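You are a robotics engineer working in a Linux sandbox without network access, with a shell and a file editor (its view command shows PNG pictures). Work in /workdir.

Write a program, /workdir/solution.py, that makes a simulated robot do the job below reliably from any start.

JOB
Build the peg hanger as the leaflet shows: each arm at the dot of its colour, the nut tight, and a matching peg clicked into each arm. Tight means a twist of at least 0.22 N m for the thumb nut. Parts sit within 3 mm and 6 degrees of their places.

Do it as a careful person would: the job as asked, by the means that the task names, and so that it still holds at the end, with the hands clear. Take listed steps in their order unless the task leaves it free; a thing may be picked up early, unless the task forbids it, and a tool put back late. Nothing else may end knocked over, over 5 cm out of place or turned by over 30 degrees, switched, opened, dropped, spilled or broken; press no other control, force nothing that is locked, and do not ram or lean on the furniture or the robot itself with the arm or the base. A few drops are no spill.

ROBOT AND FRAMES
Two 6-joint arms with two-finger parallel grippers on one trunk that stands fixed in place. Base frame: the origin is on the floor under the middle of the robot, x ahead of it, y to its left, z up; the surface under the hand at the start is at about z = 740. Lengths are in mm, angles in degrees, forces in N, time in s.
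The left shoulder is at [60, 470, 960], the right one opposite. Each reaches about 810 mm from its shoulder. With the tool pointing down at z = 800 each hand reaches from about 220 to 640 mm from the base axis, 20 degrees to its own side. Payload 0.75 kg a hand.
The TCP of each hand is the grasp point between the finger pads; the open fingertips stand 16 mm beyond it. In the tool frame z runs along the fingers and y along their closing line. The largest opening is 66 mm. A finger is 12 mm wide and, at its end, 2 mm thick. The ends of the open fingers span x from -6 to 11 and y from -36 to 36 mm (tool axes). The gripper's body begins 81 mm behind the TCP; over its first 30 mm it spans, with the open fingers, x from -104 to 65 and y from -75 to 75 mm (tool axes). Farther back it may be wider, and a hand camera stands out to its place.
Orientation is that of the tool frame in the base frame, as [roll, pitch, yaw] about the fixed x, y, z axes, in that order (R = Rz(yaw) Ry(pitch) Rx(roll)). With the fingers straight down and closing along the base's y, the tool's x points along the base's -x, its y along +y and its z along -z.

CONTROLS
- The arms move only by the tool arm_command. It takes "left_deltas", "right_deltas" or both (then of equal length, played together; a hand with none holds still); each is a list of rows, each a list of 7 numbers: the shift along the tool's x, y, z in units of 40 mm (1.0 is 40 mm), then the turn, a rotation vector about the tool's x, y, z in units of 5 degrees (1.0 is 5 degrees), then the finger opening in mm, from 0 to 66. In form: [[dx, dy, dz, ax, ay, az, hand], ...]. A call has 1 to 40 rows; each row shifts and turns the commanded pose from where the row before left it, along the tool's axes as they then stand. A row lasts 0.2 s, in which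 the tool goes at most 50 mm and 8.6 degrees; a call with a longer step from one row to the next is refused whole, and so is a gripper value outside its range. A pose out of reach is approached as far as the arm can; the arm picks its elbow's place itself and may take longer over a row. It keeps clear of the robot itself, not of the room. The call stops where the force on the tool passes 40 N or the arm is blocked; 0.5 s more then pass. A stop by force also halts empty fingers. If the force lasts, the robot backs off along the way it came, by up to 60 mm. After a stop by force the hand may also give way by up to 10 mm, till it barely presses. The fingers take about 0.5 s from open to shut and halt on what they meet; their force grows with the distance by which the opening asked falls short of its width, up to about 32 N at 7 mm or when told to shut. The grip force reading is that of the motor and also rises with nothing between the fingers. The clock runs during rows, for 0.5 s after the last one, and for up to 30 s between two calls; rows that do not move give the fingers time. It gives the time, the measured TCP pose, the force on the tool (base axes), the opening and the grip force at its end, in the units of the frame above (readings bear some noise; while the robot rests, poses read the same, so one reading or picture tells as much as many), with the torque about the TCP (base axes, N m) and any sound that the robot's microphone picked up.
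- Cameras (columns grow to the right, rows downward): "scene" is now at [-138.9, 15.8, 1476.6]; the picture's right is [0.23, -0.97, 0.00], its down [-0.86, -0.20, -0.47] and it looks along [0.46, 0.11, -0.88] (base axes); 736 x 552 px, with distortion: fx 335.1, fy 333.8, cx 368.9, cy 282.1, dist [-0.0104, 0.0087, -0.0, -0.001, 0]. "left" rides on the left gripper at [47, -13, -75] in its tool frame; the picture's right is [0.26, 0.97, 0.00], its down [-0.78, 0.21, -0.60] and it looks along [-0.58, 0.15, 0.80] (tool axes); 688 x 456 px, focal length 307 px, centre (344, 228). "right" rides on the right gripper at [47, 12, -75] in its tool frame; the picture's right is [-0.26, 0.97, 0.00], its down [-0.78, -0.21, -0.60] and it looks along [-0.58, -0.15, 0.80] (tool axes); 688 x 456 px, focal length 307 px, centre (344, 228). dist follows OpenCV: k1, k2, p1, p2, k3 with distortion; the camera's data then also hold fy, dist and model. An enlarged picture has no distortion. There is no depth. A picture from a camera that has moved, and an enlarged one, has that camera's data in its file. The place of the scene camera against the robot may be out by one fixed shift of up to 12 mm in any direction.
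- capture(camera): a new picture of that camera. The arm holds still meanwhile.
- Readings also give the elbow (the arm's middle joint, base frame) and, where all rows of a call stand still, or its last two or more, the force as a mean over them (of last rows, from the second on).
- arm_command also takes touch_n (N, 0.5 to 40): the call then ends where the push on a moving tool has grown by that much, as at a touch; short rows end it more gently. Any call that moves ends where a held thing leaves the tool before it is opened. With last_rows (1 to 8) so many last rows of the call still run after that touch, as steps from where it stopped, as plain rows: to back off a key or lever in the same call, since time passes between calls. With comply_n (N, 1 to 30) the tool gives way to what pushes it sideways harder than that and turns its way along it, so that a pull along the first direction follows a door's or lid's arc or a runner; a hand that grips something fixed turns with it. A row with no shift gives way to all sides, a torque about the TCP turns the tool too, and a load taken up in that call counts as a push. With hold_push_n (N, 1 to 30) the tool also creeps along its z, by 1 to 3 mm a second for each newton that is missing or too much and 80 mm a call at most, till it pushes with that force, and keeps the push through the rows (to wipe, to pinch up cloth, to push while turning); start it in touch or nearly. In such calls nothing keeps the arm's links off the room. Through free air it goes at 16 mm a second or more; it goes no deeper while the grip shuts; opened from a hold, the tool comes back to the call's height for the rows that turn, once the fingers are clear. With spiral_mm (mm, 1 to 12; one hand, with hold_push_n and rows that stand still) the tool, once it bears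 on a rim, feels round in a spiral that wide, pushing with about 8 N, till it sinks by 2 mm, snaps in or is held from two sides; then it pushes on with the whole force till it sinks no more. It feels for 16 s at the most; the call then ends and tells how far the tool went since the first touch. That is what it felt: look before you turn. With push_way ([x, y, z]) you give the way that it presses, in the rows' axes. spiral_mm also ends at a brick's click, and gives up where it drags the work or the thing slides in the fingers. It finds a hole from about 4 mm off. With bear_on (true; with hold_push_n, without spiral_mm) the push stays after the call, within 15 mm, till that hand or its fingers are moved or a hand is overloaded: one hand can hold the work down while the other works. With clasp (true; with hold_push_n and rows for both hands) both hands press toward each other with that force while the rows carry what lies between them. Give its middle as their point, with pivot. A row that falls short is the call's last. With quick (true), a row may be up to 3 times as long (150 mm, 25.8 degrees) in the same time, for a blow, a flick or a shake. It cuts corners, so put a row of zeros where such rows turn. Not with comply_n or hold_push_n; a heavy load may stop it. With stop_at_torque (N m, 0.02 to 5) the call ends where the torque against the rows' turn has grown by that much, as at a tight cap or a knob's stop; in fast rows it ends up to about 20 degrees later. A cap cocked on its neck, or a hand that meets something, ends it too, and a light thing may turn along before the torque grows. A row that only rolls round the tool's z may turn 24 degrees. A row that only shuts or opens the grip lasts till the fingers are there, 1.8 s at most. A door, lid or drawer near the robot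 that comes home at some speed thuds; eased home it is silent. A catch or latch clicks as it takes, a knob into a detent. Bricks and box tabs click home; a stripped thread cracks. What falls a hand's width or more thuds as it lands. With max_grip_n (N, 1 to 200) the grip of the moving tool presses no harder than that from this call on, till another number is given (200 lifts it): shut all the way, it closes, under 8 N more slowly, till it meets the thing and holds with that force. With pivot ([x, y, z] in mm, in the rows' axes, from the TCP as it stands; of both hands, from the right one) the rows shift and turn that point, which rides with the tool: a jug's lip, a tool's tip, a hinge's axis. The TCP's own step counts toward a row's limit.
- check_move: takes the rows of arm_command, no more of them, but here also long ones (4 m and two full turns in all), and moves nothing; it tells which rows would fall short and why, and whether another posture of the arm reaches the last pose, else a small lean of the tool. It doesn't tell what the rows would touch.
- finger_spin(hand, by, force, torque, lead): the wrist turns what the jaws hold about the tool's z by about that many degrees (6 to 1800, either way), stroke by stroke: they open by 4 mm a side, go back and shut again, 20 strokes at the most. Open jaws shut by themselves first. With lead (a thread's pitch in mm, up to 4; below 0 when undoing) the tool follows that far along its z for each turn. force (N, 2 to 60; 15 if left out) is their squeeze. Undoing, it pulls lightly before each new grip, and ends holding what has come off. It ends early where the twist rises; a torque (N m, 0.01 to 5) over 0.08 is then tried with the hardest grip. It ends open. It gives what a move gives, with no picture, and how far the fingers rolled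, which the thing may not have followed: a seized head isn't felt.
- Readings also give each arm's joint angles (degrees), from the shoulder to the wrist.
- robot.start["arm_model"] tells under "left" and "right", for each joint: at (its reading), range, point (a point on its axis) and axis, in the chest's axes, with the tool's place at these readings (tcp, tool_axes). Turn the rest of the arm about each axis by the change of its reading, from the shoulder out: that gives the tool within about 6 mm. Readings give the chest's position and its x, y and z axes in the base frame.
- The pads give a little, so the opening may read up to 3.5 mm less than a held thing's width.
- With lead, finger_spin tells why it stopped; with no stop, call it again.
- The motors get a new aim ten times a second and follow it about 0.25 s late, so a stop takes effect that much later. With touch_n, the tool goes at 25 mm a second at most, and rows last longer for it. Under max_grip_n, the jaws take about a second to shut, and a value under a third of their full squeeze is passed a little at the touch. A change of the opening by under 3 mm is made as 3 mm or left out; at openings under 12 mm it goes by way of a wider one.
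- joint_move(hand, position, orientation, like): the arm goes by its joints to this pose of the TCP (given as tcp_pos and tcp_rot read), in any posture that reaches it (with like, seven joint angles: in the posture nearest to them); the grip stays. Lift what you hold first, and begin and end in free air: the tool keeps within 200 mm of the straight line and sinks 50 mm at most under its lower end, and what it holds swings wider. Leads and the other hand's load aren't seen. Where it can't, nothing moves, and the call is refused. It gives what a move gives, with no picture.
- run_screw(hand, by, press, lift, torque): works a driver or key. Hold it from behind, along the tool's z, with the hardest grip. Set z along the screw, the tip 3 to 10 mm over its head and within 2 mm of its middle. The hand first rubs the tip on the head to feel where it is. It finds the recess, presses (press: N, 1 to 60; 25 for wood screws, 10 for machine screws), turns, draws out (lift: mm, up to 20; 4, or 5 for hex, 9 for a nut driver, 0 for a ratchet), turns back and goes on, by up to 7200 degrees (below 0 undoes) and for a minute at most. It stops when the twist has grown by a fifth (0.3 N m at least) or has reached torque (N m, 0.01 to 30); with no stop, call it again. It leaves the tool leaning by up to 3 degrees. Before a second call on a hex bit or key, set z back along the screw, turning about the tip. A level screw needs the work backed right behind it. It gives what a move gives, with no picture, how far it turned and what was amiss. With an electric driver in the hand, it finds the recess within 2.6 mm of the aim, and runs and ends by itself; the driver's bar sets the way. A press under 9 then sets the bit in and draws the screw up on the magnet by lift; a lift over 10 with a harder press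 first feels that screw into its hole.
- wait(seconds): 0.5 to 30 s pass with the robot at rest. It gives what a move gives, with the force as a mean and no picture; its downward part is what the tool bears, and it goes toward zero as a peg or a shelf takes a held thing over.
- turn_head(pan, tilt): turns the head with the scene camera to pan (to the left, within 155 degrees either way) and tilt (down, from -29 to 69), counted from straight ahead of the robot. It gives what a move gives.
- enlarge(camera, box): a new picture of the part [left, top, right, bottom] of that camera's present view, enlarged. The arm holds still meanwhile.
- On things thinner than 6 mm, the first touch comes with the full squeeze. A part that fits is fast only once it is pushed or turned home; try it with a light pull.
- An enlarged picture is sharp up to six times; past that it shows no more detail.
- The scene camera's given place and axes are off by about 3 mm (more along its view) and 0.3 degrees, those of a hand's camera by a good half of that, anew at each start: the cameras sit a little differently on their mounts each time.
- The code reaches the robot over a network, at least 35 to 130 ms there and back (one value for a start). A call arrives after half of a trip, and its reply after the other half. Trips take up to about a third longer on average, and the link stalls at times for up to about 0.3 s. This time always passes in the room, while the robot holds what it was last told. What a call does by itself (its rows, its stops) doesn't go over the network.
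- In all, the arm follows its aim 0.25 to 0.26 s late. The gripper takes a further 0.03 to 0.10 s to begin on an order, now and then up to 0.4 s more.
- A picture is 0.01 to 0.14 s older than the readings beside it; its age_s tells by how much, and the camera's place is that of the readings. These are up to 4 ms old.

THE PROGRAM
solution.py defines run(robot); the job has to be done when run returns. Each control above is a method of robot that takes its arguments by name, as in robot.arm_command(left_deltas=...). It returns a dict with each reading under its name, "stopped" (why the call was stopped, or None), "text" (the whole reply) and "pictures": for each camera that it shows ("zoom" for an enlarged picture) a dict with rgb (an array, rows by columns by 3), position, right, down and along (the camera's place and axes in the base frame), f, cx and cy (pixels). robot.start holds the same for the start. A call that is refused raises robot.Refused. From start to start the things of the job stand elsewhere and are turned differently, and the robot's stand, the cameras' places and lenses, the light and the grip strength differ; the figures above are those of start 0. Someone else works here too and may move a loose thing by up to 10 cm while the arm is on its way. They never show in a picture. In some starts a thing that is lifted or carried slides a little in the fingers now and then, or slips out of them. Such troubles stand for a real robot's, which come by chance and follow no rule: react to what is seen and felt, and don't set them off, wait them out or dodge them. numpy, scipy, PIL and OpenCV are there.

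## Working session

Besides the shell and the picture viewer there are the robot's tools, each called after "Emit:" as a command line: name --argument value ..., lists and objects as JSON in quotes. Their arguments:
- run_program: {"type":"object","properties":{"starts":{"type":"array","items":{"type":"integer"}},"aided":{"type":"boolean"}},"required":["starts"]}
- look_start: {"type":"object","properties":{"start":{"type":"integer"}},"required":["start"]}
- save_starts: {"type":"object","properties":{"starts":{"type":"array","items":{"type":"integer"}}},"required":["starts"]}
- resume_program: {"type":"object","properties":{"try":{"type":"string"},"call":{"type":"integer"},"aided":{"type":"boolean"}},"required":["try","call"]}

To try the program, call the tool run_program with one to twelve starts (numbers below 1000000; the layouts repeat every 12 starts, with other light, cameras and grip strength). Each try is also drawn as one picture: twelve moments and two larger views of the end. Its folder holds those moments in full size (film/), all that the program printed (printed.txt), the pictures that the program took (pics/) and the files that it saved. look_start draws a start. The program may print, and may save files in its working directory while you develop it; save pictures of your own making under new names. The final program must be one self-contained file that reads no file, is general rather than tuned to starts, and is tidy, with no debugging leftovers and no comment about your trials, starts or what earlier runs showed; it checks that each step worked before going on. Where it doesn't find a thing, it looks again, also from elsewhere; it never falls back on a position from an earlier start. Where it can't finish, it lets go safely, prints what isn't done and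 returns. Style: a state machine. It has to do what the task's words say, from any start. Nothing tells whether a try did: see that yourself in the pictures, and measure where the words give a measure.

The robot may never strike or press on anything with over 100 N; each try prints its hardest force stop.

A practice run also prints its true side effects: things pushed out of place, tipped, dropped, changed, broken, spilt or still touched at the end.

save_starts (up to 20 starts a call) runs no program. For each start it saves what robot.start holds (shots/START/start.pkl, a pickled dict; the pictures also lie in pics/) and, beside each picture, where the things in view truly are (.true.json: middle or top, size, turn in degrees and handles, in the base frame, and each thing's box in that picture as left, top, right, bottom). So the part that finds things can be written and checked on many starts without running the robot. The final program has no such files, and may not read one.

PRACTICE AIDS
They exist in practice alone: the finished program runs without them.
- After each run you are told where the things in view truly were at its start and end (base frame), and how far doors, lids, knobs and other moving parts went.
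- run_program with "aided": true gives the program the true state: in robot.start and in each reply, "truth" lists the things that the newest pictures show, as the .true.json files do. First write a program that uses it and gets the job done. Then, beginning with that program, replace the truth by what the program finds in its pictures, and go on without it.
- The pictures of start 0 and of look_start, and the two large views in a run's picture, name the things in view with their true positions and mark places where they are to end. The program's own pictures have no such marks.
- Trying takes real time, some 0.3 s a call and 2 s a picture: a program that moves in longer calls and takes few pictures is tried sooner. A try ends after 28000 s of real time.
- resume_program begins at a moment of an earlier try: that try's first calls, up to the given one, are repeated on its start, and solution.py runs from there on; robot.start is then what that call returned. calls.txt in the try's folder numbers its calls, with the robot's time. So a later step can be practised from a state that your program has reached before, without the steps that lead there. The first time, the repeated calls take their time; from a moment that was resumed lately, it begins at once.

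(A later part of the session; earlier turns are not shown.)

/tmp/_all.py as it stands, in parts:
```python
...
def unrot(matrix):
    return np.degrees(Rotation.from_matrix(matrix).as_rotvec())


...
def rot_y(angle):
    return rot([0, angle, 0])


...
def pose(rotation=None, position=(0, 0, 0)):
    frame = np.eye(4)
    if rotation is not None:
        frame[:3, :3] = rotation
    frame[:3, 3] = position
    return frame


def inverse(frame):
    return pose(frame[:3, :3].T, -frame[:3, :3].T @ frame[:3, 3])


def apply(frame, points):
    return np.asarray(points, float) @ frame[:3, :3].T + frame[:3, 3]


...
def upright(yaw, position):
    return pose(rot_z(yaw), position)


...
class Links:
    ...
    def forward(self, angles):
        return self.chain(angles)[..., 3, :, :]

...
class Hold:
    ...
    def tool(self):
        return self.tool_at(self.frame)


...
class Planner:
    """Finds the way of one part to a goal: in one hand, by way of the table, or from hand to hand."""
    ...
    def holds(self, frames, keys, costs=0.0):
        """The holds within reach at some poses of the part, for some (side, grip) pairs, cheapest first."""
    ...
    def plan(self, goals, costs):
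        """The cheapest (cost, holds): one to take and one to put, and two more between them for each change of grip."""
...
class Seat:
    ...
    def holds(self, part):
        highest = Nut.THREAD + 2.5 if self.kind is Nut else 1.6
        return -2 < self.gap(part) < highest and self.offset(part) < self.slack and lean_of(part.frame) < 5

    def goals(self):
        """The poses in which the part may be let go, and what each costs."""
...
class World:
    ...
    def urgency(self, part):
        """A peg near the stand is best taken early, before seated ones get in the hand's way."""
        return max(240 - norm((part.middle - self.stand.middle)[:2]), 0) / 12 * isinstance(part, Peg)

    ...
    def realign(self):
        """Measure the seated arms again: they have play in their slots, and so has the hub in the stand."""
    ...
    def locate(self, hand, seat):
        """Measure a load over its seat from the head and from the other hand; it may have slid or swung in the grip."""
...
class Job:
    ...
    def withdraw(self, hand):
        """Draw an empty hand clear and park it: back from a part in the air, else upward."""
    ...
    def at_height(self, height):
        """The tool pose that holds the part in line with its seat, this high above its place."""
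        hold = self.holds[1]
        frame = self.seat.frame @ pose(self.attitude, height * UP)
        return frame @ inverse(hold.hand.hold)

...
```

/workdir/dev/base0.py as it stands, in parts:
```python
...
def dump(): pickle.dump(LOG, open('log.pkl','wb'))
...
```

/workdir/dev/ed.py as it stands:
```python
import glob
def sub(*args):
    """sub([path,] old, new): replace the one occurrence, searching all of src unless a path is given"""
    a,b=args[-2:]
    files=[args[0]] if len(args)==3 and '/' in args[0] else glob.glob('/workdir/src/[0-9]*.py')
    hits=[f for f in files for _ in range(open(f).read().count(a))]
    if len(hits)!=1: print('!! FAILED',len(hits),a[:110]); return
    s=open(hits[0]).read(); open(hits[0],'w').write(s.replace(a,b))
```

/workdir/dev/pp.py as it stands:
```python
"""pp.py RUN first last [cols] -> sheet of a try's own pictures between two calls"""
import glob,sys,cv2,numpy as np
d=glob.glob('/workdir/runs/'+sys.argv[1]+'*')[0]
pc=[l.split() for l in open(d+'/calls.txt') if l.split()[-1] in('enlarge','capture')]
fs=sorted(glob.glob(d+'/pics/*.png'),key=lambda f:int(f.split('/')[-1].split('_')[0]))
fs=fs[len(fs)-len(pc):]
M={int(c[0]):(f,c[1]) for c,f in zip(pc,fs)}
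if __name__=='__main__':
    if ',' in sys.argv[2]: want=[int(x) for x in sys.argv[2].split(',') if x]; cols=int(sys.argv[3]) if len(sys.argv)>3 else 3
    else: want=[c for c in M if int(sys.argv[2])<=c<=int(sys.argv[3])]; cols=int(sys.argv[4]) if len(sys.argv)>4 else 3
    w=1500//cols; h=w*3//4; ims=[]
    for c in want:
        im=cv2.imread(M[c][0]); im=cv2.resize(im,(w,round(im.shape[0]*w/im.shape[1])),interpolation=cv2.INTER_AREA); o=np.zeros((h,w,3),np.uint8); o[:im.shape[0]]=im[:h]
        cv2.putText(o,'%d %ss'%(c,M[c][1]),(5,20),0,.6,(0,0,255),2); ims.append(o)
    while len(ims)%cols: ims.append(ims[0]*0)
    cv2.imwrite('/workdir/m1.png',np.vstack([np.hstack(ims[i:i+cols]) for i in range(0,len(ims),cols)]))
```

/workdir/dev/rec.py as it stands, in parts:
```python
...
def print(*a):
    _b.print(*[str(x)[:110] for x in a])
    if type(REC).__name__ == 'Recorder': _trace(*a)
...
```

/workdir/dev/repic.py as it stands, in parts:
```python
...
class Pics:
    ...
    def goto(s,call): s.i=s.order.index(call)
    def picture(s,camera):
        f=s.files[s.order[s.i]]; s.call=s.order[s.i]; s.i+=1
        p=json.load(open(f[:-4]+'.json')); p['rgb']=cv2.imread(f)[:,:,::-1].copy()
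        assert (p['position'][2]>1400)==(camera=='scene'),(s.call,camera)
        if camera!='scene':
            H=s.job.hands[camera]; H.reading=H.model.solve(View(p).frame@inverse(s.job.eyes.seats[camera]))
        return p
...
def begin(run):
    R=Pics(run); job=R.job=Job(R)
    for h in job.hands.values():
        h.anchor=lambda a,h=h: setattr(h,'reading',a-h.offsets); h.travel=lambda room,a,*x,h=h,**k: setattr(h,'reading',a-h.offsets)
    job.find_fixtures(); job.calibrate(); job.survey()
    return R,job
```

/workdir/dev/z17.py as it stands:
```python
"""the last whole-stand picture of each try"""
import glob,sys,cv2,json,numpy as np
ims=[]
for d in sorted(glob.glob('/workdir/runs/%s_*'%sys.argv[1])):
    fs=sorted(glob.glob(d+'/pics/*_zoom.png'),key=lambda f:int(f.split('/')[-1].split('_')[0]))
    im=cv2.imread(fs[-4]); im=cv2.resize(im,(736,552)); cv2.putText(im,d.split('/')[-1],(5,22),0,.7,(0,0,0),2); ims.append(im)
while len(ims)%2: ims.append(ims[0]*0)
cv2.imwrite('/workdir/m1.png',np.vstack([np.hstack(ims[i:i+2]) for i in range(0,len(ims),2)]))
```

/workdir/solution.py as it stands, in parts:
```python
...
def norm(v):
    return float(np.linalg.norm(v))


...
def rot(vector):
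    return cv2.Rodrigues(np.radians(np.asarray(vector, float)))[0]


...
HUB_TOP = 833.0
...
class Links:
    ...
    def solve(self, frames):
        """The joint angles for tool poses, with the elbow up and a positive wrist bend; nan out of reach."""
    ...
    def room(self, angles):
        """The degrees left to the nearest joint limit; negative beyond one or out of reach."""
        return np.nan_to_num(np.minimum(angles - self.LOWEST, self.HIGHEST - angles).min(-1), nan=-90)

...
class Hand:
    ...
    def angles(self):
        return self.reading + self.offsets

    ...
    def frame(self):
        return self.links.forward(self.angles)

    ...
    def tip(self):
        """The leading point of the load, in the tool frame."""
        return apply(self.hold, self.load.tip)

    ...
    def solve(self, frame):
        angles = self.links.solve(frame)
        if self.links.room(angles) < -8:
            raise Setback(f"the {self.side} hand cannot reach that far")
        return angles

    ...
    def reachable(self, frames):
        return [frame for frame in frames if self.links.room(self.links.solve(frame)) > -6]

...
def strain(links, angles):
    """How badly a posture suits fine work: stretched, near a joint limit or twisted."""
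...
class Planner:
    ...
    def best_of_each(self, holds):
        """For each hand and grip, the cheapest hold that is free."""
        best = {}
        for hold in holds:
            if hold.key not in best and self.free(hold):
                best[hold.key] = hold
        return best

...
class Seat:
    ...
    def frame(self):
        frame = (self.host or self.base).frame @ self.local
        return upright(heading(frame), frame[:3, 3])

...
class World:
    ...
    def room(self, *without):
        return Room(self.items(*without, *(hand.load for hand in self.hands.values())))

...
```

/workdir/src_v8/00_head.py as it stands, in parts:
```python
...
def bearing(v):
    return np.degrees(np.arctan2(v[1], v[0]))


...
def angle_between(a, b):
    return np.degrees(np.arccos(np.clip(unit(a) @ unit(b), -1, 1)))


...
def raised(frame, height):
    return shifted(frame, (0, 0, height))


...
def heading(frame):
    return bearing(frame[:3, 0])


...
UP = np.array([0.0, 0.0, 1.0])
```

View /workdir/runs/044_start55/film.png

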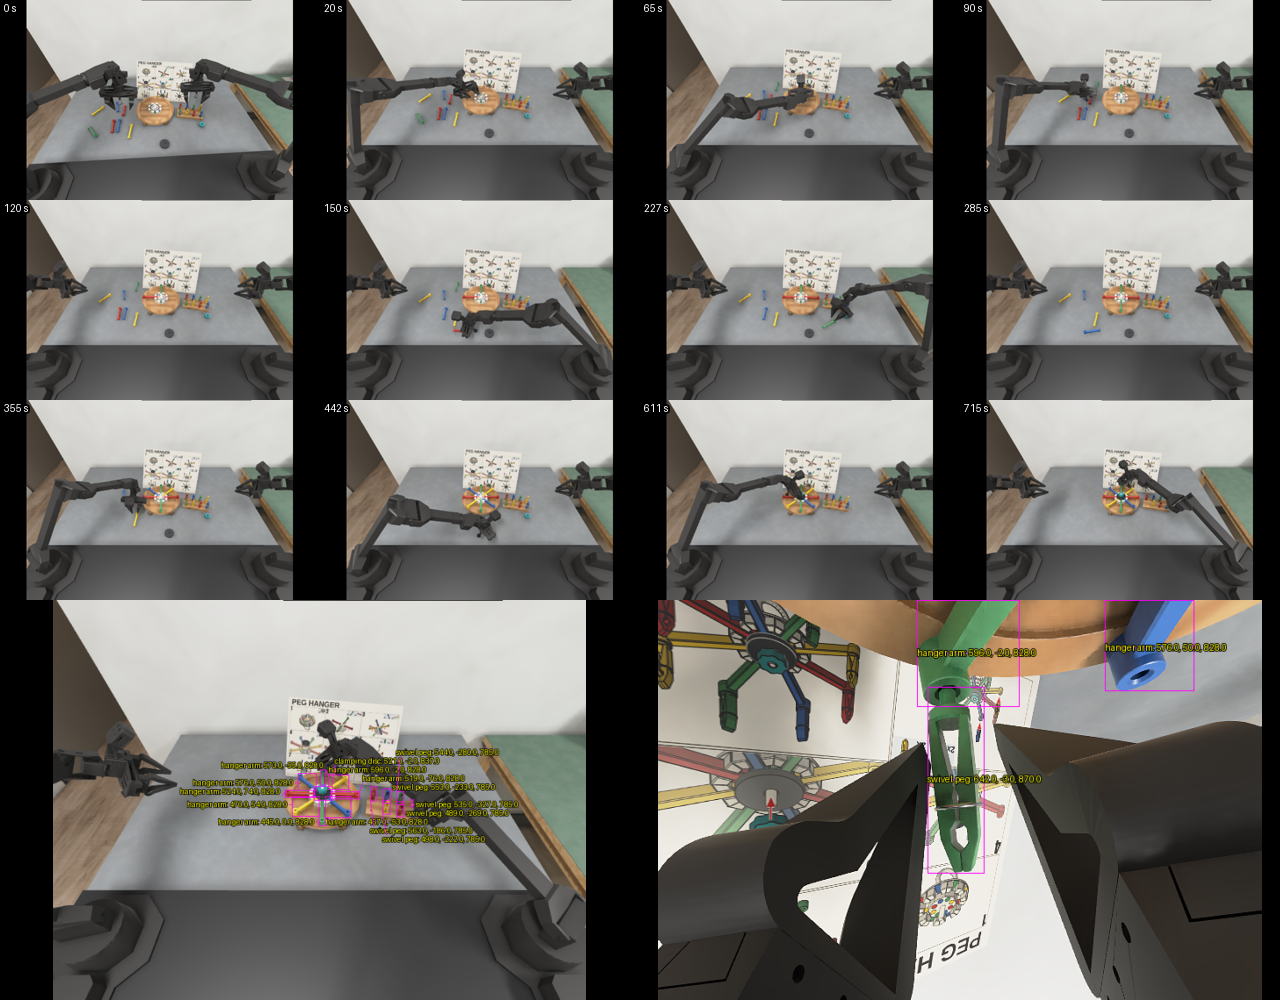

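```bash
cd /workdir && cat dev/repic.py; cat src/30_links.py; sed -n 1,187p src/50_planning.py; ls runs/044_start55/pics | tail -14
```

```text
"""a Job fed with the saved pictures of a try of the final file; the hands are placed by their cameras' poses"""
from common import *
class Pics:
    class Refused(Exception): pass
    def __init__(s,run):
        d=s.d=glob.glob('/workdir/runs/'+run+'*')[0]
        pc=[int(l.split()[0]) for l in open(d+'/calls.txt') if l.split()[-1] in('enlarge','capture')]
        fs=sorted(glob.glob(d+'/pics/*.png'),key=lambda f:int(f.split('/')[-1].split('_')[0]))
        s.files=dict(zip(pc,fs[len(fs)-len(pc):])); s.order=pc; s.i=0
        base=pickle.load(open(sorted(glob.glob('/workdir/shots/*/start.pkl'))[0],'rb'))
        n=d.split('start')[-1]; p='/workdir/shots/%s/start.pkl'%n
        s.start=pickle.load(open(p,'rb'))
    def goto(s,call): s.i=s.order.index(call)
    def picture(s,camera):
        f=s.files[s.order[s.i]]; s.call=s.order[s.i]; s.i+=1
        p=json.load(open(f[:-4]+'.json')); p['rgb']=cv2.imread(f)[:,:,::-1].copy()
        assert (p['position'][2]>1400)==(camera=='scene'),(s.call,camera)
        if camera!='scene':
            H=s.job.hands[camera]; H.reading=H.model.solve(View(p).frame@inverse(s.job.eyes.seats[camera]))
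        return p
    def capture(s,camera): return dict(pictures={camera:s.picture(camera)})
    def enlarge(s,camera,box): return dict(pictures=dict(zoom=s.picture(camera)))
    def turn_head(s,**k): pass
def begin(run):
    R=Pics(run); job=R.job=Job(R)
    for h in job.hands.values():
        h.anchor=lambda a,h=h: setattr(h,'reading',a-h.offsets); h.travel=lambda room,a,*x,h=h,**k: setattr(h,'reading',a-h.offsets)
    job.find_fixtures(); job.calibrate(); job.survey()
    return R,job


# ---------------------------------------------------------------- the robot's geometry

def turns(axis, angles):
    """Rotations about the y (1) or z (2) axis, one for each angle."""
    a, b = (2, 0) if axis == 1 else (0, 1)
    matrices = np.zeros(np.shape(angles) + (3, 3))
    matrices[..., axis, axis] = 1
    matrices[..., a, a] = matrices[..., b, b] = cos(angles)
    matrices[..., b, a], matrices[..., a, b] = sin(angles), -sin(angles)
    return matrices


class Links:
    """The kinematics of one arm. Joints: waist, shoulder, elbow, forearm roll, wrist bend, wrist roll."""

    UPPER_ARM = np.array([59.5, 0, 300])
    FOREARM, HAND = 300.0, 199.7
    STRAIGHT = bearing(UPPER_ARM[[2, 0]])
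    LOWEST = np.array([-150, -60, STRAIGHT + 18, -160, 12, -160])
    HIGHEST = np.array([150, 70, 150, 160, 116, 160])

    def __init__(self, side):
        self.sign = -1 if side == "left" else 1
        self.shoulder = np.array([60.0, -470.0 * self.sign, 960.0])

    def chain(self, angles):
        """The frames of the upper arm, the forearm, the wrist and the tool."""
        angles = np.asarray(angles, float)
        frames = np.zeros(angles.shape[:-1] + (4, 4, 4))
        frames[..., 3, 3] = 1
        upper = turns(2, self.sign * angles[..., 0]) @ turns(1, angles[..., 1])
        fore = upper @ turns(1, angles[..., 2])
        wrist = fore @ turns(2, self.sign * angles[..., 3]) @ turns(1, angles[..., 4])
        tool = wrist @ turns(2, self.sign * angles[..., 5])
        place = self.shoulder
        for link, (axes, step) in enumerate([(upper, 0), (fore, upper @ self.UPPER_ARM),
                                             (wrist, fore[..., 2] * self.FOREARM), (tool, tool[..., 2] * self.HAND)]):
            place = place + step
            frames[..., link, :3, :3], frames[..., link, :3, 3] = axes, place
        return frames

    def forward(self, angles):
        return self.chain(angles)[..., 3, :, :]

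    def jacobian(self, angles):
        """The TCP's shift (mm) and turn (degrees) for one degree of each joint."""
        upper, fore, wrist, tool = self.chain(angles)
        axes = np.array([self.sign * UP, upper[:3, 1], upper[:3, 1], self.sign * fore[:3, 2], wrist[:3, 1],
                         self.sign * tool[:3, 2]])
        pivots = np.array([upper, upper, fore, wrist, wrist, wrist])[:, :3, 3]
        return np.vstack([np.radians(np.cross(axes, tool[:3, 3] - pivots)).T, axes.T])

    def solve(self, frames):
        """The joint angles for tool poses, with the elbow up and a positive wrist bend; nan out of reach."""
        frames = np.asarray(frames)
        x, y, z = np.moveaxis(frames[..., :3, 3] - self.HAND * frames[..., :3, 2] - self.shoulder, -1, 0)
        upper = norm(self.UPPER_ARM)
        closing = (x * x + y * y + z * z - upper ** 2 - self.FOREARM ** 2) / (2 * upper * self.FOREARM)
        bend = np.degrees(np.arccos(np.where(np.abs(closing) < 1, closing, np.nan)))
        waist = bearing((x, y))
        shoulder = (bearing((z, np.hypot(x, y))) - self.STRAIGHT
                    - bearing((upper + self.FOREARM * cos(bend), self.FOREARM * sin(bend))))
        fore = turns(2, waist) @ turns(1, shoulder + bend + self.STRAIGHT)
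        hand = np.moveaxis(np.swapaxes(fore, -1, -2) @ frames[..., :3, :3], (-2, -1), (0, 1))
        return np.stack([self.sign * waist, shoulder, bend + self.STRAIGHT, self.sign * bearing(hand[:, 2]),
                         np.degrees(np.arccos(np.clip(hand[2, 2], -1, 1))),
                         self.sign * bearing((-hand[2, 0], hand[2, 1]))], -1)

    def room(self, angles):
        """The degrees left to the nearest joint limit; negative beyond one or out of reach."""
        return np.nan_to_num(np.minimum(angles - self.LOWEST, self.HIGHEST - angles).min(-1), nan=-90)

    def lag(self, angles, direction):
        """How far the motors' aim has to lead the joints, against gravity and friction, to move them that way."""
        upper, fore, wrist, _ = self.chain(angles)[:, :2, 3]
        load = (norm(fore - upper) * np.sign(angles[1] + self.STRAIGHT) + norm(wrist - upper)) / 1000
        middle = np.array([0, 0.07 - 2.4 * load, -0.1, 0, -0.2, 0])
        width = np.array([0.15, 0.48 + 0.9 * load, 0.45, 0.15, 0.22, 0.15])
        return middle + width * direction


# ---------------------------------------------------------------- choosing hands and grips

class Hold:
    """A hand at a part that has some pose. It comes at the part as `approach` has it and ends up with `grip`."""

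    def __init__(self, hand, approach, frame, cost):
        self.hand, self.approach, self.frame, self.cost = hand, approach, frame, cost
        self.grip, self.opening, self.free = approach.square, approach.opening, None
        self.key = hand.side, self.grip

    def tool_at(self, frame):
        return frame @ self.approach.frame

    @property
    def tool(self):
        return self.tool_at(self.frame)


def strain(links, angles):
    """How badly a posture suits fine work: stretched, near a joint limit or twisted."""
    room = links.room(angles)
    stretch = np.maximum(60 + Links.STRAIGHT - angles[..., 2], 0) / 17
    cost = (stretch ** 2 + (np.maximum(28 - angles[..., 4], 0) / 12) ** 2 + (np.maximum(9 - room, 0) / 6) ** 2
            + np.abs(angles[..., 3]) / 120 + np.abs(angles[..., 5]) / 150)
    return np.where(room > 1.5, cost, np.inf)


class Planner:
    """Finds the way of one part to a goal: in one hand, by way of the table, or from hand to hand."""

    SPOTS = [(x, y) for x in (305, 360, 420) for y in range(-240, 241, 60)]
    MEETING = (370, 0, 960)
    SKEWS = [(yaw, roll) for roll in (0, 8, -8, 16, -16, 24, -24) for yaw in (0, 14, -14, 27, -27, 40, -40, 52, -52)]

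    def __init__(self, hands, room, part, failed=()):
        self.hands, self.room, self.part, self.failed = hands, room, part, failed

    def holds(self, frames, keys, costs=0.0):
        """The holds within reach at some poses of the part, for some (side, grip) pairs, cheapest first."""
        frames, found = np.array(frames), []
        for hand in self.hands.values():
            grips = [grip for side, grip in keys if side == hand.side]
            if grips and len(frames):
                tools = frames[:, None] @ np.array([grip.frame for grip in grips])
                cost = strain(hand.links, hand.links.solve(tools)) + np.reshape(costs, (-1, 1))
                failed = [grip for side, grip in self.failed if side == hand.side]
                cost += [sum(map(grip.likeness, failed)) for grip in grips]
                found += [Hold(hand, grips[g], frames[f], cost[f, g]) for f, g in np.argwhere(cost < 20)]
        return sorted(found, key=lambda hold: hold.cost)

    def either_hand(self, grips):
        return list(itertools.product(self.hands, grips))

    def takes(self, skews):
        """The best free holds that pick the part up where it is, with the fingers closing about level."""
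        part, found = self.part, []
        grips = [grip for grip in part.grips if abs(part.frame[2, :3] @ grip.frame[:3, 1]) < 0.5]
        for yaw, roll in skews:
            askew = bool(yaw or roll)
            turned = [part.askew(grip, yaw, roll) for grip in grips if abs(yaw) <= grip.swivel] if askew else grips
            found += self.holds([part.frame], self.either_hand(turned), askew + abs(yaw) / 16 + (roll / 10) ** 2)
        return self.best_of_each(sorted(found, key=lambda hold: hold.cost))

    def free(self, hold):
        """Whether the hand fits there, open and shut, and can lift from there."""
        if hold.free is None:
            hand, tool = hold.hand, hold.tool
            hold.free = (all(self.room.hand_clearance(hand.gripper, tool, opening)[0] >= 0
                             for opening in (hold.opening, hold.grip.width))
                         and hand.links.room(hand.links.solve(raised(tool, 45))) > -2)
            if hold.free and hold.approach is not hold.grip:
                cloud = apply(inverse(hold.frame) @ tool, hand.gripper.cloud(hold.opening))
                swept = apply_all(np.array([hold.frame, tool @ inverse(hold.grip.frame)]), self.part.points)
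                before, after = (self.room.height(swept) > TABLE + 5).sum(1)
                hold.free = self.part.shape.distance(cloud).min() > 2.5 and after <= before
        return hold.free

    def best_of_each(self, holds):
        """For each hand and grip, the cheapest hold that is free."""
        best = {}
        for hold in holds:
            if hold.key not in best and self.free(hold):
                best[hold.key] = hold
        return best

    def linked(self, frames, ends):
        """For each pose of the part, the (cost, hold there, end) that lead on to one of the ends, cheapest first."""
        links = {frame.tobytes(): [] for frame in frames}
        for hold in self.holds(frames, ends):
            end = ends[hold.key]
            links[hold.frame.tobytes()].append((hold.cost + hold.grip.cost + end.cost, hold, end))
        return [sorted(links[frame.tobytes()], key=lambda link: link[0]) for frame in frames]

    def direct(self, takes, puts):
        for key in takes.keys() & puts.keys():
            yield takes[key].cost + takes[key].grip.cost + puts[key].cost, [takes[key], puts[key]]

    def table_poses(self, rests):
        part = self.part
        frames = [part.laid(rest, yaw, spot, TABLE)
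                  for rest, spot, yaw in itertools.product(rests, self.SPOTS, range(0, 360, 20))]
        points = apply_all(np.array(frames), part.points[::5])
        return [frame for frame, height in zip(frames, self.room.height(points, 2).max(1)) if height < TABLE + 15]

    def by_table(self, takes, puts):
        frames = self.table_poses(self.part.rests[:1])
        pairs = filter(all, zip(self.linked(frames, takes), self.linked(frames, puts)))
        for downs, ups in sorted(pairs, key=lambda pair: pair[0][0][0] + pair[1][0][0])[:25]:
            down, up = (next((link for link in links if self.free(link[1])), None) for links in (downs, ups))
            if down and up:
                yield down[0] + up[0] + 4, [down[2], down[1], up[1], up[2]]

    def apart(self, giver, taker):
        """Whether two hands can hold the part together, the one coming and the other leaving."""
        for back_giver, back_taker in ((0, 0), (0, 15), (0, 40), (15, 0), (40, 0)):
            cloud = apply(backed(taker.grip.frame, back_taker), taker.hand.gripper.cloud(taker.grip.opening))
            for opening in (giver.grip.width, giver.grip.opening):
                bodies = giver.hand.gripper.bodies(backed(giver.grip.frame, back_giver), opening)
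                for (shape, frame), margin in zip(bodies, (7, 7, 22)):
                    if shape.distance(apply(inverse(frame), cloud)).min() < margin:
                        return False
        return True

    def by_hand(self, takes, puts):
        attitudes = self.part.airs if self.part.toppled else self.part.rests[:1]
        frames = [pose(rot_z(yaw) @ attitude, self.MEETING) for yaw in range(0, 360, 15) for attitude in attitudes]
        pairs = {}
        for gives, gets in zip(self.linked(frames, takes), self.linked(frames, puts)):
            for give, get in itertools.product(gives, gets):
                key, cost = (give[1].key, get[1].key), give[0] + get[0] + 5
                if give[1].hand is not get[1].hand and cost < pairs.get(key, (np.inf,))[0]:
                    pairs[key] = cost, [give[2], give[1], get[1], get[2]]
        for cost, holds in sorted(pairs.values(), key=lambda pair: pair[0]):
            give, get = holds[1:3]
            facing = (give.tool[1, 2] - get.tool[1, 2]) * give.hand.links.sign > 0.6
            if facing and norm(give.grip.point - get.grip.point) > 15 and self.apart(give, get):
                yield cost, holds

    def by_relay(self, takes, puts):
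        """Ways from one hand to the other and back."""
        relays = [Hold(hand, grip, None, 0) for hand in self.hands.values() for grip in self.part.grips]
        for cost, holds in itertools.islice(self.by_hand({hold.key: hold for hold in relays}, puts), 12):
            for first_cost, first in itertools.islice(self.by_hand(takes, {holds[1].key: holds[0]}), 1):
                yield first_cost + cost, first[:3] + holds[1:]

    def aside(self, hand):
        """The hold in which a hand lays its load down on a free part of the table, however it grips it."""
        grip = Grip(apply(inverse(hand.hold), PINCH), hand.hold[:3, :3].T, hand.width + 1.3, 0)
        for drop in (0, 8, 20, 40):
            for rest in self.part.rests:
                frames = [raised(frame, drop) for frame in self.table_poses([rest])]
                for best in self.best_of_each(self.holds(frames, [(hand.side, grip)])).values():
                    return best
        raise Setback(f"there is no place to put the {self.part.name} down")

    def plan(self, goals, costs):
        """The cheapest (cost, holds): one to take and one to put, and two more between them for each change of grip."""
        part, best = self.part, (np.inf, None)
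        takes = self.takes(self.SKEWS[:None if part.toppled else 1])
        if not takes and isinstance(part, Peg):
            takes = self.takes(self.SKEWS[:7])
        precise = self.either_hand(grip for grip in part.grips if grip.precise)
        puts = self.best_of_each(self.holds(goals, precise, costs))

        def better(plans):
            return min([best, *plans], key=lambda plan: plan[0])

        best = better(self.direct(takes, puts))
        if isinstance(part, Peg):
            if best[0] > 6:
                best = better(itertools.islice(self.by_hand(takes, puts), 1))
            if best[0] > 22:
                best = better(itertools.islice(self.by_relay(takes, puts), 2))
        elif part.toppled:
            righted = self.best_of_each(self.holds(self.table_poses(part.rests[:1]), self.either_hand(part.grips)))
            best = better(itertools.islice(self.by_hand(takes, righted), 1))
        elif best[0] > 6:
            best = better(self.by_table(takes, puts))
            if best[0] > 14 and isinstance(part, Arm):
                best = better(self.by_table(self.takes(self.SKEWS), puts))
        return best


# ---------------------------------------------------------------- the places that the leaflet gives the parts

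530_zoom.json
530_zoom.png
536_zoom.json
536_zoom.png
537_zoom.json
537_zoom.png
538_zoom.json
538_zoom.png
541_zoom.json
541_zoom.png
542_zoom.json
542_zoom.png
543_zoom.json
543_zoom.png
```

Emit:
save_starts --starts '[55,71]'

```text
shots/55: start.pkl, pics/000_scene.true.json, pics/000_right.true.json, pics/000_left.true.json
shots/71: start.pkl, pics/000_scene.true.json, pics/000_right.true.json, pics/000_left.true.json
```

```bash
cd /workdir && ls -l --time-style=full-iso solution.py src_v8/00_head.py | cut -c30-80; cd dev && cat > z27.py <<'EOF'
from repic import *
np.set_printoptions(precision=1, suppress=True, linewidth=170)
R,job=begin('044_start55')
H=job.hands['right']; W=job.world
for c in (483,491,496):
    R.goto(c); R.picture('right')
    T=H.frame
    print(c,'angles',H.angles,'room',H.links.room(H.angles),'tcp',T[:3,3],'tilt',angle_between(T[:3,2],-UP),'az',bearing(T[:3,2]), 'x up',T[2,0])
    print('   lifts',[round(float(H.links.room(H.links.solve(raised(T,h)))),1) for h in (-20,-10,0,6,15,45,70)])
print('offsets',H.offsets,'leaflet',W.leaflet.frame[:3,3],heading(W.leaflet.frame),'hub',W.hub.frame[:3,3])
pickle.dump(dict(angles=H.angles,leaflet=W.leaflet.frame),open('/tmp/s55.pkl','wb'))
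EOF
timeout 200 python3 z27.py; python3 pp.py 044_start55 483,489,490,491,494,495,496 4; grep -n "" ../runs/044_start71/calls.txt | tail -1
```

```text
43 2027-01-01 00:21:56.649206917 +0000 solution.py
38 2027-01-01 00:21:56.754746786 +0000 src_v8/00_he
483 angles [ 48.9  30.3 100.5 -63.9  43.4 106.7] room 31.422180141875607 tcp [ 480.4 -172.3  851. ] tilt 45.25050760638682 az -11.379173462354462 x up -0.7101863173708622
   lifts [30.2, 30.8, 31.4, 31.8, 32.4, 34.7, 36.8]
491 angles [39.5 62.  30.8 -3.1 41.3  4.4] room 1.6268848908314197 tcp [631.   -5.4 893.6] tilt 45.970377621745136 az 36.69954933009196 x up -0.7189804184959665
   lifts [3.9, 2.9, 1.6, 0.8, -0.8, -9.5, -90.0]
496 angles [39.  61.1 34.3 -0.  38.2 -0. ] room 5.079780183286765 tcp [630.1  -6.1 886.2] tilt 46.420499868068944 az 38.983691044385935 x up -0.724418238670994
   lifts [6.8, 6.0, 5.1, 4.4, 3.3, -2.3, -13.1]
offsets [ 0.8  0.1 -0.2 -2.3  0.1  3.7] leaflet [ 682.8 -108.2  740. ] -9.0 hub [520.4   1.2 833. ]
1043:1043 1214.4 s enlarge
```

View /workdir/m1.png

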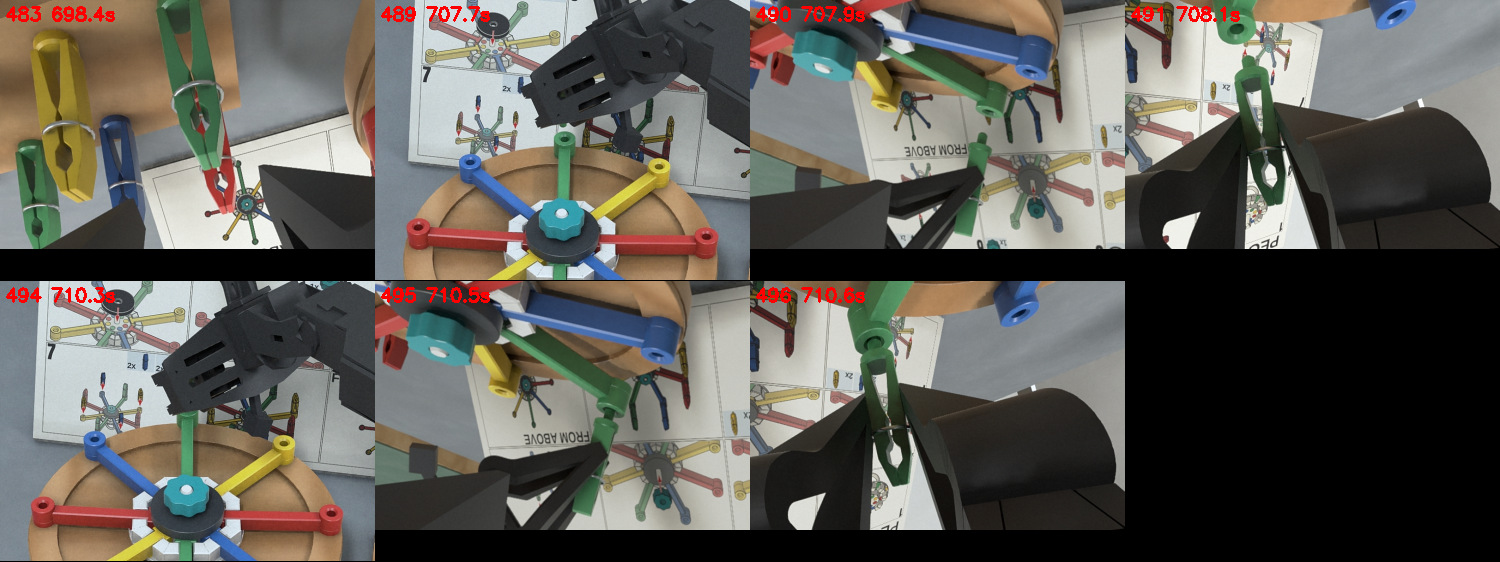

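```bash
cd /workdir/dev && cat > z28.py <<'EOF'
from repic import *
np.set_printoptions(precision=1, suppress=True, linewidth=170)
R,job=begin('044_start55')
H=job.hands['right']; W=job.world
for s in W.seats:
    if s.kind is not Peg:
        s.part=s.kind(s.colour,s.frame); s.done=True
W.loose=[p for p in W.loose if isinstance(p,Peg)]
for h in job.hands.values(): h.reading=h.parking-h.offsets
R.goto(478); W.realign()
for s in W.seats:
    if s.kind is Peg and s.step==6 and not job.holds:
        parts=filter(s.takes,W.loose)
        plans=[(*Planner(job.hands,W.room(p),p).plan(*s.goals()),p) for p in parts]
        for c,hs,p in plans: print(s.name,s.frame[:3,3],p.frame[:3,3],c,[(h.hand.side,h.grip.point,round(angle_between(h.tool[:3,2],-UP)),h.hand.links.solve(h.tool),round(h.cost,1)) for h in hs or []])
        _,job.holds,job.part=min(plans,key=lambda p:p[0]-W.urgency(p[2])); job.seat=s
part,seat,hold=job.part,job.seat,job.holds[1]
H.load,H.opening,H.width=part,0,hold.grip.width-1.3; H.hold=inverse(hold.grip.frame)
goal=inverse(seat.frame)@hold.frame; job.attitude=goal[:3,:3]
for c0,c in((489,491),(494,496)):
    R.goto(c); R.picture('right'); part.frame=H.frame@H.hold
    b=part.frame
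    R.goto(c0); W.locate(H,seat)
    print(c,'before',unrot((inverse(seat.frame@pose(job.attitude))@b)[:3,:3]),'axis',b[:3,2]*57,'after axis',part.frame[:3,2]*57,'tip',apply(part.frame,part.tip)-apply(seat.frame,part.tip),'seat',seat.frame[:3,3])
    for h in (11,4,0):
        T=job.at_height(h); print('   ',h,H.links.solve(T),H.links.room(H.links.solve(T)),angle_between(T[:3,2],-UP))
EOF
timeout 200 python3 z28.py
```

```text
green peg [636.5  -2.5 837.6] [ 507.7 -173.7  760. ] 8.853483587184295 [('right', array([-0. , -0.8, 20. ]), 46, array([ 47.1,  39.7,  97.5, -72.4,  39.9, 115.7]), np.float64(1.4)), ('right', array([-0. , -0.8, 20. ]), 46, array([39.5, 62.2, 34.8, -3.7, 37.1,  5.1]), np.float64(7.5))]
green peg [636.5  -2.5 837.6] [ 543.9 -278.9  760. ] 6.582800498212148 [('right', array([ 0.8,  0. , 50. ]), 54, array([   2.8,   40.2,   94.4,   70.1,   56.7, -124.1]), np.float64(1.4)), ('right', array([ 0.8,  0. , 50. ]), 54, array([39.6, 54.6, 48.4, -6.6, 23.2,  8. ]), np.float64(4.6))]
491 before [ 0.  -0.   0.2] axis [ 0. -0. 57.] after axis [ 0.4  0.1 57. ] tip [-1.9  1.7 24.2] seat [636.6  -2.5 837.6]
    11 [38.8 62.1 33.3 -0.2 38.3  0.1] 4.079260514462874 46.330962738508795
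    4 [38.8 62.5 33.9 -0.2 37.3  0.1] 4.721073640725898 46.330962738508795
    0 [38.8 62.7 34.3 -0.2 36.7  0.1] 5.045155643229599 46.330962738508795
496 before [-0.1 -0.1 -0.4] axis [-0.  -0.1 57. ] after axis [-2.6 -1.8 56.9] tip [-2.5 -0.7 11.8] seat [638.3  -0.8 837.6]
    11 [38.8  nan  nan  nan  nan  nan] -90.0 43.310055142379056
    4 [38.8  nan  nan  nan  nan  nan] -90.0 43.310055142379056
    0 [38.8 71.8 13.6  0.4 51.3 -0.3] -15.606734764638652 43.310055142379056
```

```bash
cd /workdir/dev && cat > z29.py <<'EOF'
from ed import sub
sub('''    def holds(self, frames, keys, costs=0.0):
        """The holds within reach at some poses of the part, for some (side, grip) pairs, cheapest first."""
''', '''    def holds(self, frames, keys, costs=0.0, elbow=0):
        """The holds within reach at some poses of the part, for some (side, grip) pairs, cheapest first.

        An elbow bent by less than `elbow` is dear: it leaves no reach for corrections.
        """
''')
sub('''                tools = frames[:, None] @ np.array([grip.frame for grip in grips])
                cost = strain(hand.links, hand.links.solve(tools)) + np.reshape(costs, (-1, 1))
''', '''                angles = hand.links.solve(frames[:, None] @ np.array([grip.frame for grip in grips]))
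                cost = strain(hand.links, angles) + np.reshape(costs, (-1, 1))
                cost += (np.fmax(elbow - angles[..., 2], 0) / 3) ** 2
''')
sub("puts = self.best_of_each(self.holds(goals, precise, costs))", "puts = self.best_of_each(self.holds(goals, precise, costs, 44 * isinstance(part, Peg)))")
sub('''    def anchor(self, angles):
''', '''    def eased(self, goal):
        """A tool pose or, if it is just out of reach, the same turned by a few degrees about the load's tip."""
        turn = unrot(self.frame[:3, :3] @ goal[:3, :3].T)
        for share in np.linspace(0, 6 / max(norm(turn), 6), 7):
            axes = rot(share * turn) @ goal[:3, :3]
            tool = pose(axes, apply(goal, self.tip) - axes @ self.tip)
            if self.links.room(self.links.solve(tool)) > -4:
                return tool
        return goal

    def anchor(self, angles):
''')
sub('''        hold = self.holds[1]
        frame = self.seat.frame @ pose(self.attitude, height * UP)
        return frame @ inverse(hold.hand.hold)
''', '''        hand = self.holds[1].hand
        return hand.eased(self.seat.frame @ pose(self.attitude, height * UP) @ inverse(hand.hold))
''')
sub("return pose(axes, apply(frame, tip) - axes @ tip) @ inverse(hand.hold)", "return hand.eased(pose(axes, apply(frame, tip) - axes @ tip) @ inverse(hand.hold))")
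sub('''        """Draw an empty hand clear and park it: back from a part in the air, else upward."""
        room = self.world.room()
        if hand.frame[2, 3] > HUB_TOP + 100:
''', '''        """Draw an empty hand clear and park it: back from a part in the air or at full stretch, else upward."""
        room = self.world.room()
        if hand.frame[2, 3] > HUB_TOP + 100 or not hand.reachable([raised(hand.frame, 35)]):
''')
EOF
python3 z29.py; cd .. && cat src/[0-9]*.py > solution.py && awk 'length>120' solution.py && python3 -m py_compile solution.py; cd dev; cat z21.py; head -20 common.py; sed -n 1,200p dry.py | tail -45
```

```text
"""peg planning under perturbation: z21.py LAYOUTS SEEDS shuffle"""
import time,io,contextlib
from common import *
from v17 import layout, desc
def trial(k,seed,shuffle):
    rng=np.random.default_rng(seed*100+k)
    hands,hub,cols,fix,found=layout(k+12)
    job=Job(hands['left'].robot)
    off=rng.normal(0,3,3)*[1,1,0]
    pegs=[p for p in found if isinstance(p,Peg)]
    if shuffle:
        fr=[p.frame for p in pegs]
        for p,i in zip(pegs,rng.permutation(len(pegs))): p.frame=fr[i]
        cols=list(np.roll(cols,2*rng.integers(2)))
    w=job.world=World(job.eyes,job.hands,shifted(hub.frame,off)@upright(rng.normal(0,1.0),(0,0,0)),cols,fix[3]); w.loose=found
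    o2=rng.normal(0,1.5+2*shuffle,3)*[1,1,0]
    for p in found: p.frame=shifted(p.frame,off+o2+rng.normal(0,0.7,3)*[1,1,0])
    w.line_up(pegs)
    for s in w.seats:
        if s.kind is not Peg:
            s.part=next(p for p in w.loose if s.takes(p)); w.loose.remove(s.part); s.part.frame=s.frame; s.done=True
            if s.kind is Arm: s.part.frame=s.frame@pose(None,Arm.NECK)@upright(rng.normal(0,1.5),(0,0,0))@pose(None,-Arm.NECK)
    job.tight=True; out=[]; hs=0; worst=0
    for i in range(8):
        st=job.choose()
        if st.__name__!='take':
            out.append('STRANDED %s %d %s'%(job.seat.name,heading(job.seat.frame),[p.middle[:2].round().tolist() for p in w.loose if job.seat.takes(p)])); break
        s=job.seat; hs+=len(job.holds)//2-1; c=max(h.cost for h in job.holds); worst=max(worst,c)
        if job.holds[0].approach is not job.holds[0].grip: out.append('skew '+desc(job.holds[0]))
        elif c>9: out.append('dear '+desc(max(job.holds,key=lambda h:h.cost)))
        s.part=job.part; w.loose.remove(s.part); s.part.frame=job.holds[-1].frame; s.done=True
    return hs,worst,out
a,b=map(int,sys.argv[2].split('-'))
for k in map(int,sys.argv[1].split(',')):
    res=[]
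    for seed in range(a,b+1):
        with contextlib.redirect_stdout(io.StringIO()): res.append(trial(k,seed,int(sys.argv[3])))
    print(k,'handovers',[r[0] for r in res],'worst',[round(float(r[1]),1) for r in res],[o for r in res for o in r[2]],flush=True)
import glob, pickle, os, sys, json
_src = ''.join(open(f).read() for f in sorted(glob.glob('/workdir/src/[0-9]*.py')))
open('/tmp/_all.py','w').write(_src)
exec(compile(_src, '/tmp/_all.py', 'exec'))
np.set_printoptions(precision=2, suppress=True, linewidth=170)
def runlog(n):
    d = glob.glob('/workdir/runs/%03d_*'%n)[0] if isinstance(n,int) else n
    return d, pickle.load(open(d+'/log.pkl','rb'))
def getview(n, name):
    d, L = runlog(n)
    l = [l for l in L if l['kind']=='pic' and l['name']==name][0]
    v = View(dict(l['pic'], rgb=cv2.imread(f'{d}/{name}.png')[:,:,::-1].copy())); v.log = l
    return v
def overlay(view, items, blockers=(), s=1, edges=False):
    im = cv2.resize(view.rgb.astype(np.uint8)[:,:,::-1].copy(), None, fx=s, fy=s, interpolation=cv2.INTER_CUBIC)
    for shape, frame in items:
        if edges or (not shape.colour and not shape.marks):
            E = np.vstack([so.edges for so in shape.solids]); eye = apply(inverse(frame), view.eye)
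            sight = unit(eye-E[:,0]); ok = ~shape.hides(eye, E[:,0]+0.3*unit(E[:,2]+E[:,3]))
            ok &= (apply(frame,E[:,0])-view.eye)@view.frame[:3,2]>5
    rng=np.random.default_rng(seed)
    hands,hub,cols,fix,found=layout(k+12); R=Fake(hands['left'].robot.start)
    job=R.job=Job(R); R.q={x:h.parking.copy() for x,h in job.hands.items()}; R.w={x:66 for x in R.q}; R.aim={}; R.state='start'
    for h in job.hands.values(): h.anchor(h.parking)
    off=rng.normal(0,3,3)*[1,1,0]*(seed>0)
    w=job.world=World(job.eyes,job.hands,shifted(hub.frame,off),cols,fix[3]); w.loose=found
    for p in found: p.frame=shifted(p.frame,off+rng.normal(0,1,3)*[1,1,0]*(seed>0))
    w.line_up([p for p in found if isinstance(p,Peg)])
    w.survey=w.look_closely=w.locate=w.realign=w.discover=w.dislodged=lambda *a: None; job.eyes.capture=lambda *a:None
    def inspect(seat): seat.part.frame=raised(upright(heading(seat.part.frame) if seat.kind is not Arm else heading(seat.frame),seat.frame[:3,3]),9.4*(seat.kind is Nut and R.state=='check')); return True
    w.inspect=inspect
    if move:
        for p in found:
            if not isinstance(p,Peg) and rng.random()<move:
                for _ in range(50):
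                    F=shifted(p.frame,rot_z(rng.uniform(0,360))@[rng.uniform(40,100),0,0]); pts=apply(F,p.points)
                    if w.room(p).height(pts,2).max()<TABLE+15 and pts[:,0].min()>230: p.frame=F; break
    state=job.choose; out=[]; costs=[]
    if move: w.seats=w.seats[:10]; job.tight=True
    while state:
        R.state=state.__name__
        if R.state=='take' and job.holds[0].approach is not job.holds[0].grip: out.append('skew '+job.part.name+' '+desc(job.holds[0]))
        if R.state=='review' and not job.reviewed:
            for t in [t for t in w.seats if t.kind is Peg][::3]:
                t.host.frame=t.host.frame@pose(None,Arm.NECK)@upright(4,(0,0,0))@pose(None,-Arm.NECK); t.part.frame=upright(heading(t.part.frame),t.frame[:3,3])
        if R.state=='straighten' and job.reviewed: out.append('straighten %s %s %s'%(job.part.name,job.seat.sway.round(1),desc(job.holds[0])))
        if R.state=='search': out.append('SEARCH '+job.seat.name+' '+str([(p.middle[:2].round().tolist(),round(heading(p.frame))) for p in w.loose if job.seat.takes(p)]))
        try: state=state()
        except Setback as e:
            out.append('SETBACK %s %s: %s'%(R.state,job.part.name,e)); job.setbacks+=1; job.failed+=[h.key for h in job.holds[:2]]
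            state=job.recover if job.setbacks<4 else job.finish
    hits={}
    for h in R.hits: hits[h[:4]]=min(hits.get(h[:4],99),h[4])
    print('layout',k,'seed',seed,'done',sum(s.done for s in w.seats),'calls',R.n,'rows',R.rows,'far',R.far)
    for o in out: print('    ',o)
    for h,d in hits.items(): print('     HIT',h,d)
    return job
if __name__=='__main__':
    import io,contextlib
    a,b=map(int,sys.argv[2].split('-'))
    for k in map(int,sys.argv[1].split(',')):
        for seed in range(a,b+1):
            t=time.time(); buf=io.StringIO()
            with contextlib.redirect_stdout(buf): dry(k,seed,float(sys.argv[3]) if len(sys.argv)>3 else 0)
            print('\n'.join(x for x in buf.getvalue().split('\n') if x.startswith(('layout','    '))),flush=True)
```

```bash
cd /workdir/dev && sed -e 's/worst=max(worst,c)/worst=max(worst,c); e=job.holds[-1].hand.links.solve(job.holds[-1].tool)[2]; out+=["elbow %d"%e]*int(e<46)/' z21.py > z30.py && (timeout 280 python3 z30.py 0,1,2,3,4,5 0-1 0 > /tmp/a.txt 2>&1 & timeout 280 python3 z30.py 7,6,8,9,10,11 0-1 0 > /tmp/b.txt 2>&1; wait); cat /tmp/a.txt /tmp/b.txt; cat >> z28.py <<'EOF'
H.reading=np.array([38.8,71.5,14.,0.4,51.3,-0.3])-H.offsets
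H.load=None; H.opening=H.width=hold.opening; part.frame=raised(upright(heading(part.frame),seat.frame[:3,3]),7)@pose(rot_y(5))
H.follow=lambda path,rest=0: print('path',len(path),np.array([H.links.forward(p)[:3,3] for p in path[:6]]))
job.withdraw(H)
EOF
timeout 100 python3 z28.py | tail -15
```

```text
0 handovers [3, 3] worst [4.0, 4.0] []
1 handovers [1, 0] worst [5.3, 5.0] ['elbow 44', 'elbow 43']
2 handovers [0, 0] worst [7.1, 8.1] ['elbow 45', 'elbow 39', 'elbow 43', 'elbow 43', 'elbow 42']
3 handovers [0, 0] worst [3.9, 3.7] []
4 handovers [1, 1] worst [6.2, 5.1] ['elbow 40', 'elbow 45']
5 handovers [3, 4] worst [5.0, 3.6] ['elbow 45']
7 handovers [0, 2] worst [7.3, 5.1] ['elbow 45', 'elbow 43']
6 handovers [0, 0] worst [3.9, 3.6] []
8 handovers [3, 3] worst [5.5, 6.2] ['elbow 44']
9 handovers [2, 4] worst [7.5, 8.1] []
10 handovers [2, 2] worst [16.6, 12.3] ['elbow 35', 'dear R(0,41 az36 t61 b24 w18 c16.6)', 'elbow 38', 'dear R(0,41 az52 t76 b27 w20 c12.3)']
11 handovers [3, 4] worst [18.4, 7.3] ['elbow 34', 'dear L(0,20 az-36 t62 b23 w16 c18.4)', 'elbow 42']
green peg [636.5  -2.5 837.6] [ 507.7 -173.7  760. ] 12.66525564921487 [('right', array([-0. , -0.8, 41. ]), 38, array([ 44.7,  36.1,  94.2, -53.4,  39.3,  95.4]), np.float64(1.1)), ('right', array([-0. , -0.8, 41. ]), 38, array([55.4, 16. , 85.3,  4.4, 40.9, -7. ]), np.float64(0.1)), ('left', array([ 0. ,  0.8, 20. ]), 69, array([  35.9,   36. ,   75. ,   72.1,   77.4, -107.9]), np.float64(1.3)), ('left', array([ 0. ,  0.8, 20. ]), 69, array([  31.7,   60. ,   53.8,   89.9,   27.2, -101.3]), np.float64(5.0))]
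green peg [636.5  -2.5 837.6] [ 543.9 -278.9  760. ] 6.582800498212148 [('right', array([ 0.8,  0. , 50. ]), 54, array([   2.8,   40.2,   94.4,   70.1,   56.7, -124.1]), np.float64(1.4)), ('right', array([ 0.8,  0. , 50. ]), 54, array([39.6, 54.6, 48.4, -6.6, 23.2,  8. ]), np.float64(4.6))]
Traceback (most recent call last):
  File "/workdir/dev/z28.py", line 23, in <module>
    R.goto(c0); W.locate(H,seat)
                ~~~~~~~~^^^^^^^^
  File "/tmp/_all.py", line 1820, in locate
    raise Setback(f"the {part.name} has slipped in the {hand.side} hand")
common.Setback: the green peg has slipped in the right hand
```

```bash
cd /workdir && python3 dev/z17.py 044; awk '$2>1000 && $2<1215' runs/044_start71/calls.txt | awk '{printf "%s:%s ", $1, substr($4,1,1)} END {print ""}' | cut -c1-1500
```

```text
804:a 805:e 806:e 807:e 808:a 809:e 810:e 811:e 812:a 813:a 814:a 815:a 816:j 817:e 818:e 819:e 820:e 821:a 822:e 823:a 824:a 825:a 826:a 827:a 828:a 829:e 830:e 831:e 832:a 833:a 834:e 835:e 836:e 837:a 838:a 839:a 840:a 841:a 842:a 843:a 844:a 845:a 846:a 847:a 848:e 849:e 850:e 851:a 852:e 853:e 854:e 855:a 856:a 857:a 858:j 859:e 860:e 861:e 862:e 863:a 864:e 865:a 866:a 867:a 868:a 869:a 870:a 871:a 872:a 873:e 874:e 875:e 876:a 877:a 878:e 879:e 880:e 881:a 882:a 883:a 884:a 885:a 886:a 887:a 888:a 889:a 890:a 891:a 892:e 893:e 894:e 895:a 896:e 897:e 898:e 899:a 900:a 901:j 902:e 903:e 904:e 905:e 906:a 907:e 908:a 909:a 910:a 911:a 912:e 913:e 914:e 915:a 916:a 917:a 918:a 919:a 920:j 921:e 922:e 923:e 924:e 925:a 926:e 927:a 928:a 929:a 930:a 931:e 932:e 933:e 934:a 935:a 936:a 937:a 938:a 939:j 940:e 941:e 942:e 943:e 944:a 945:e 946:a 947:a 948:a 949:a 950:e 951:e 952:e 953:a 954:a 955:a 956:a 957:j 958:e 959:e 960:e 961:e 962:a 963:e 964:a 965:a 966:a 967:a 968:e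 969:e 970:e 971:a 972:a 973:a 974:a 975:a 976:j 977:e 978:e 979:e 980:e 981:a 982:e 983:a 984:a 985:a 986:a 987:a 988:e 989:e 990:e 991:a 992:a 993:a 994:a 995:a 996:j 997:e 998:e 999:e 1000:e 1001:a 1002:e 1003:a 1004:a 1005:a 1006:a 1007:a 1008:a 1009:a 1010:e 1011:e 1012:e 1013:a 1014:a 1015:a 1016:a 1017:a 1018:j 1019:e 1020:e 1021:e 1022:e 1023:a 1024:e 1025:a 1026:a 1027:a 1028:a 1029:a 1030:a 1031:a 1032:e 1033:e 1034:e 1035:a 1036:a 1037:a 1038:a 1039:j 1040:e 1041:e 1042:e 1043:e 
```

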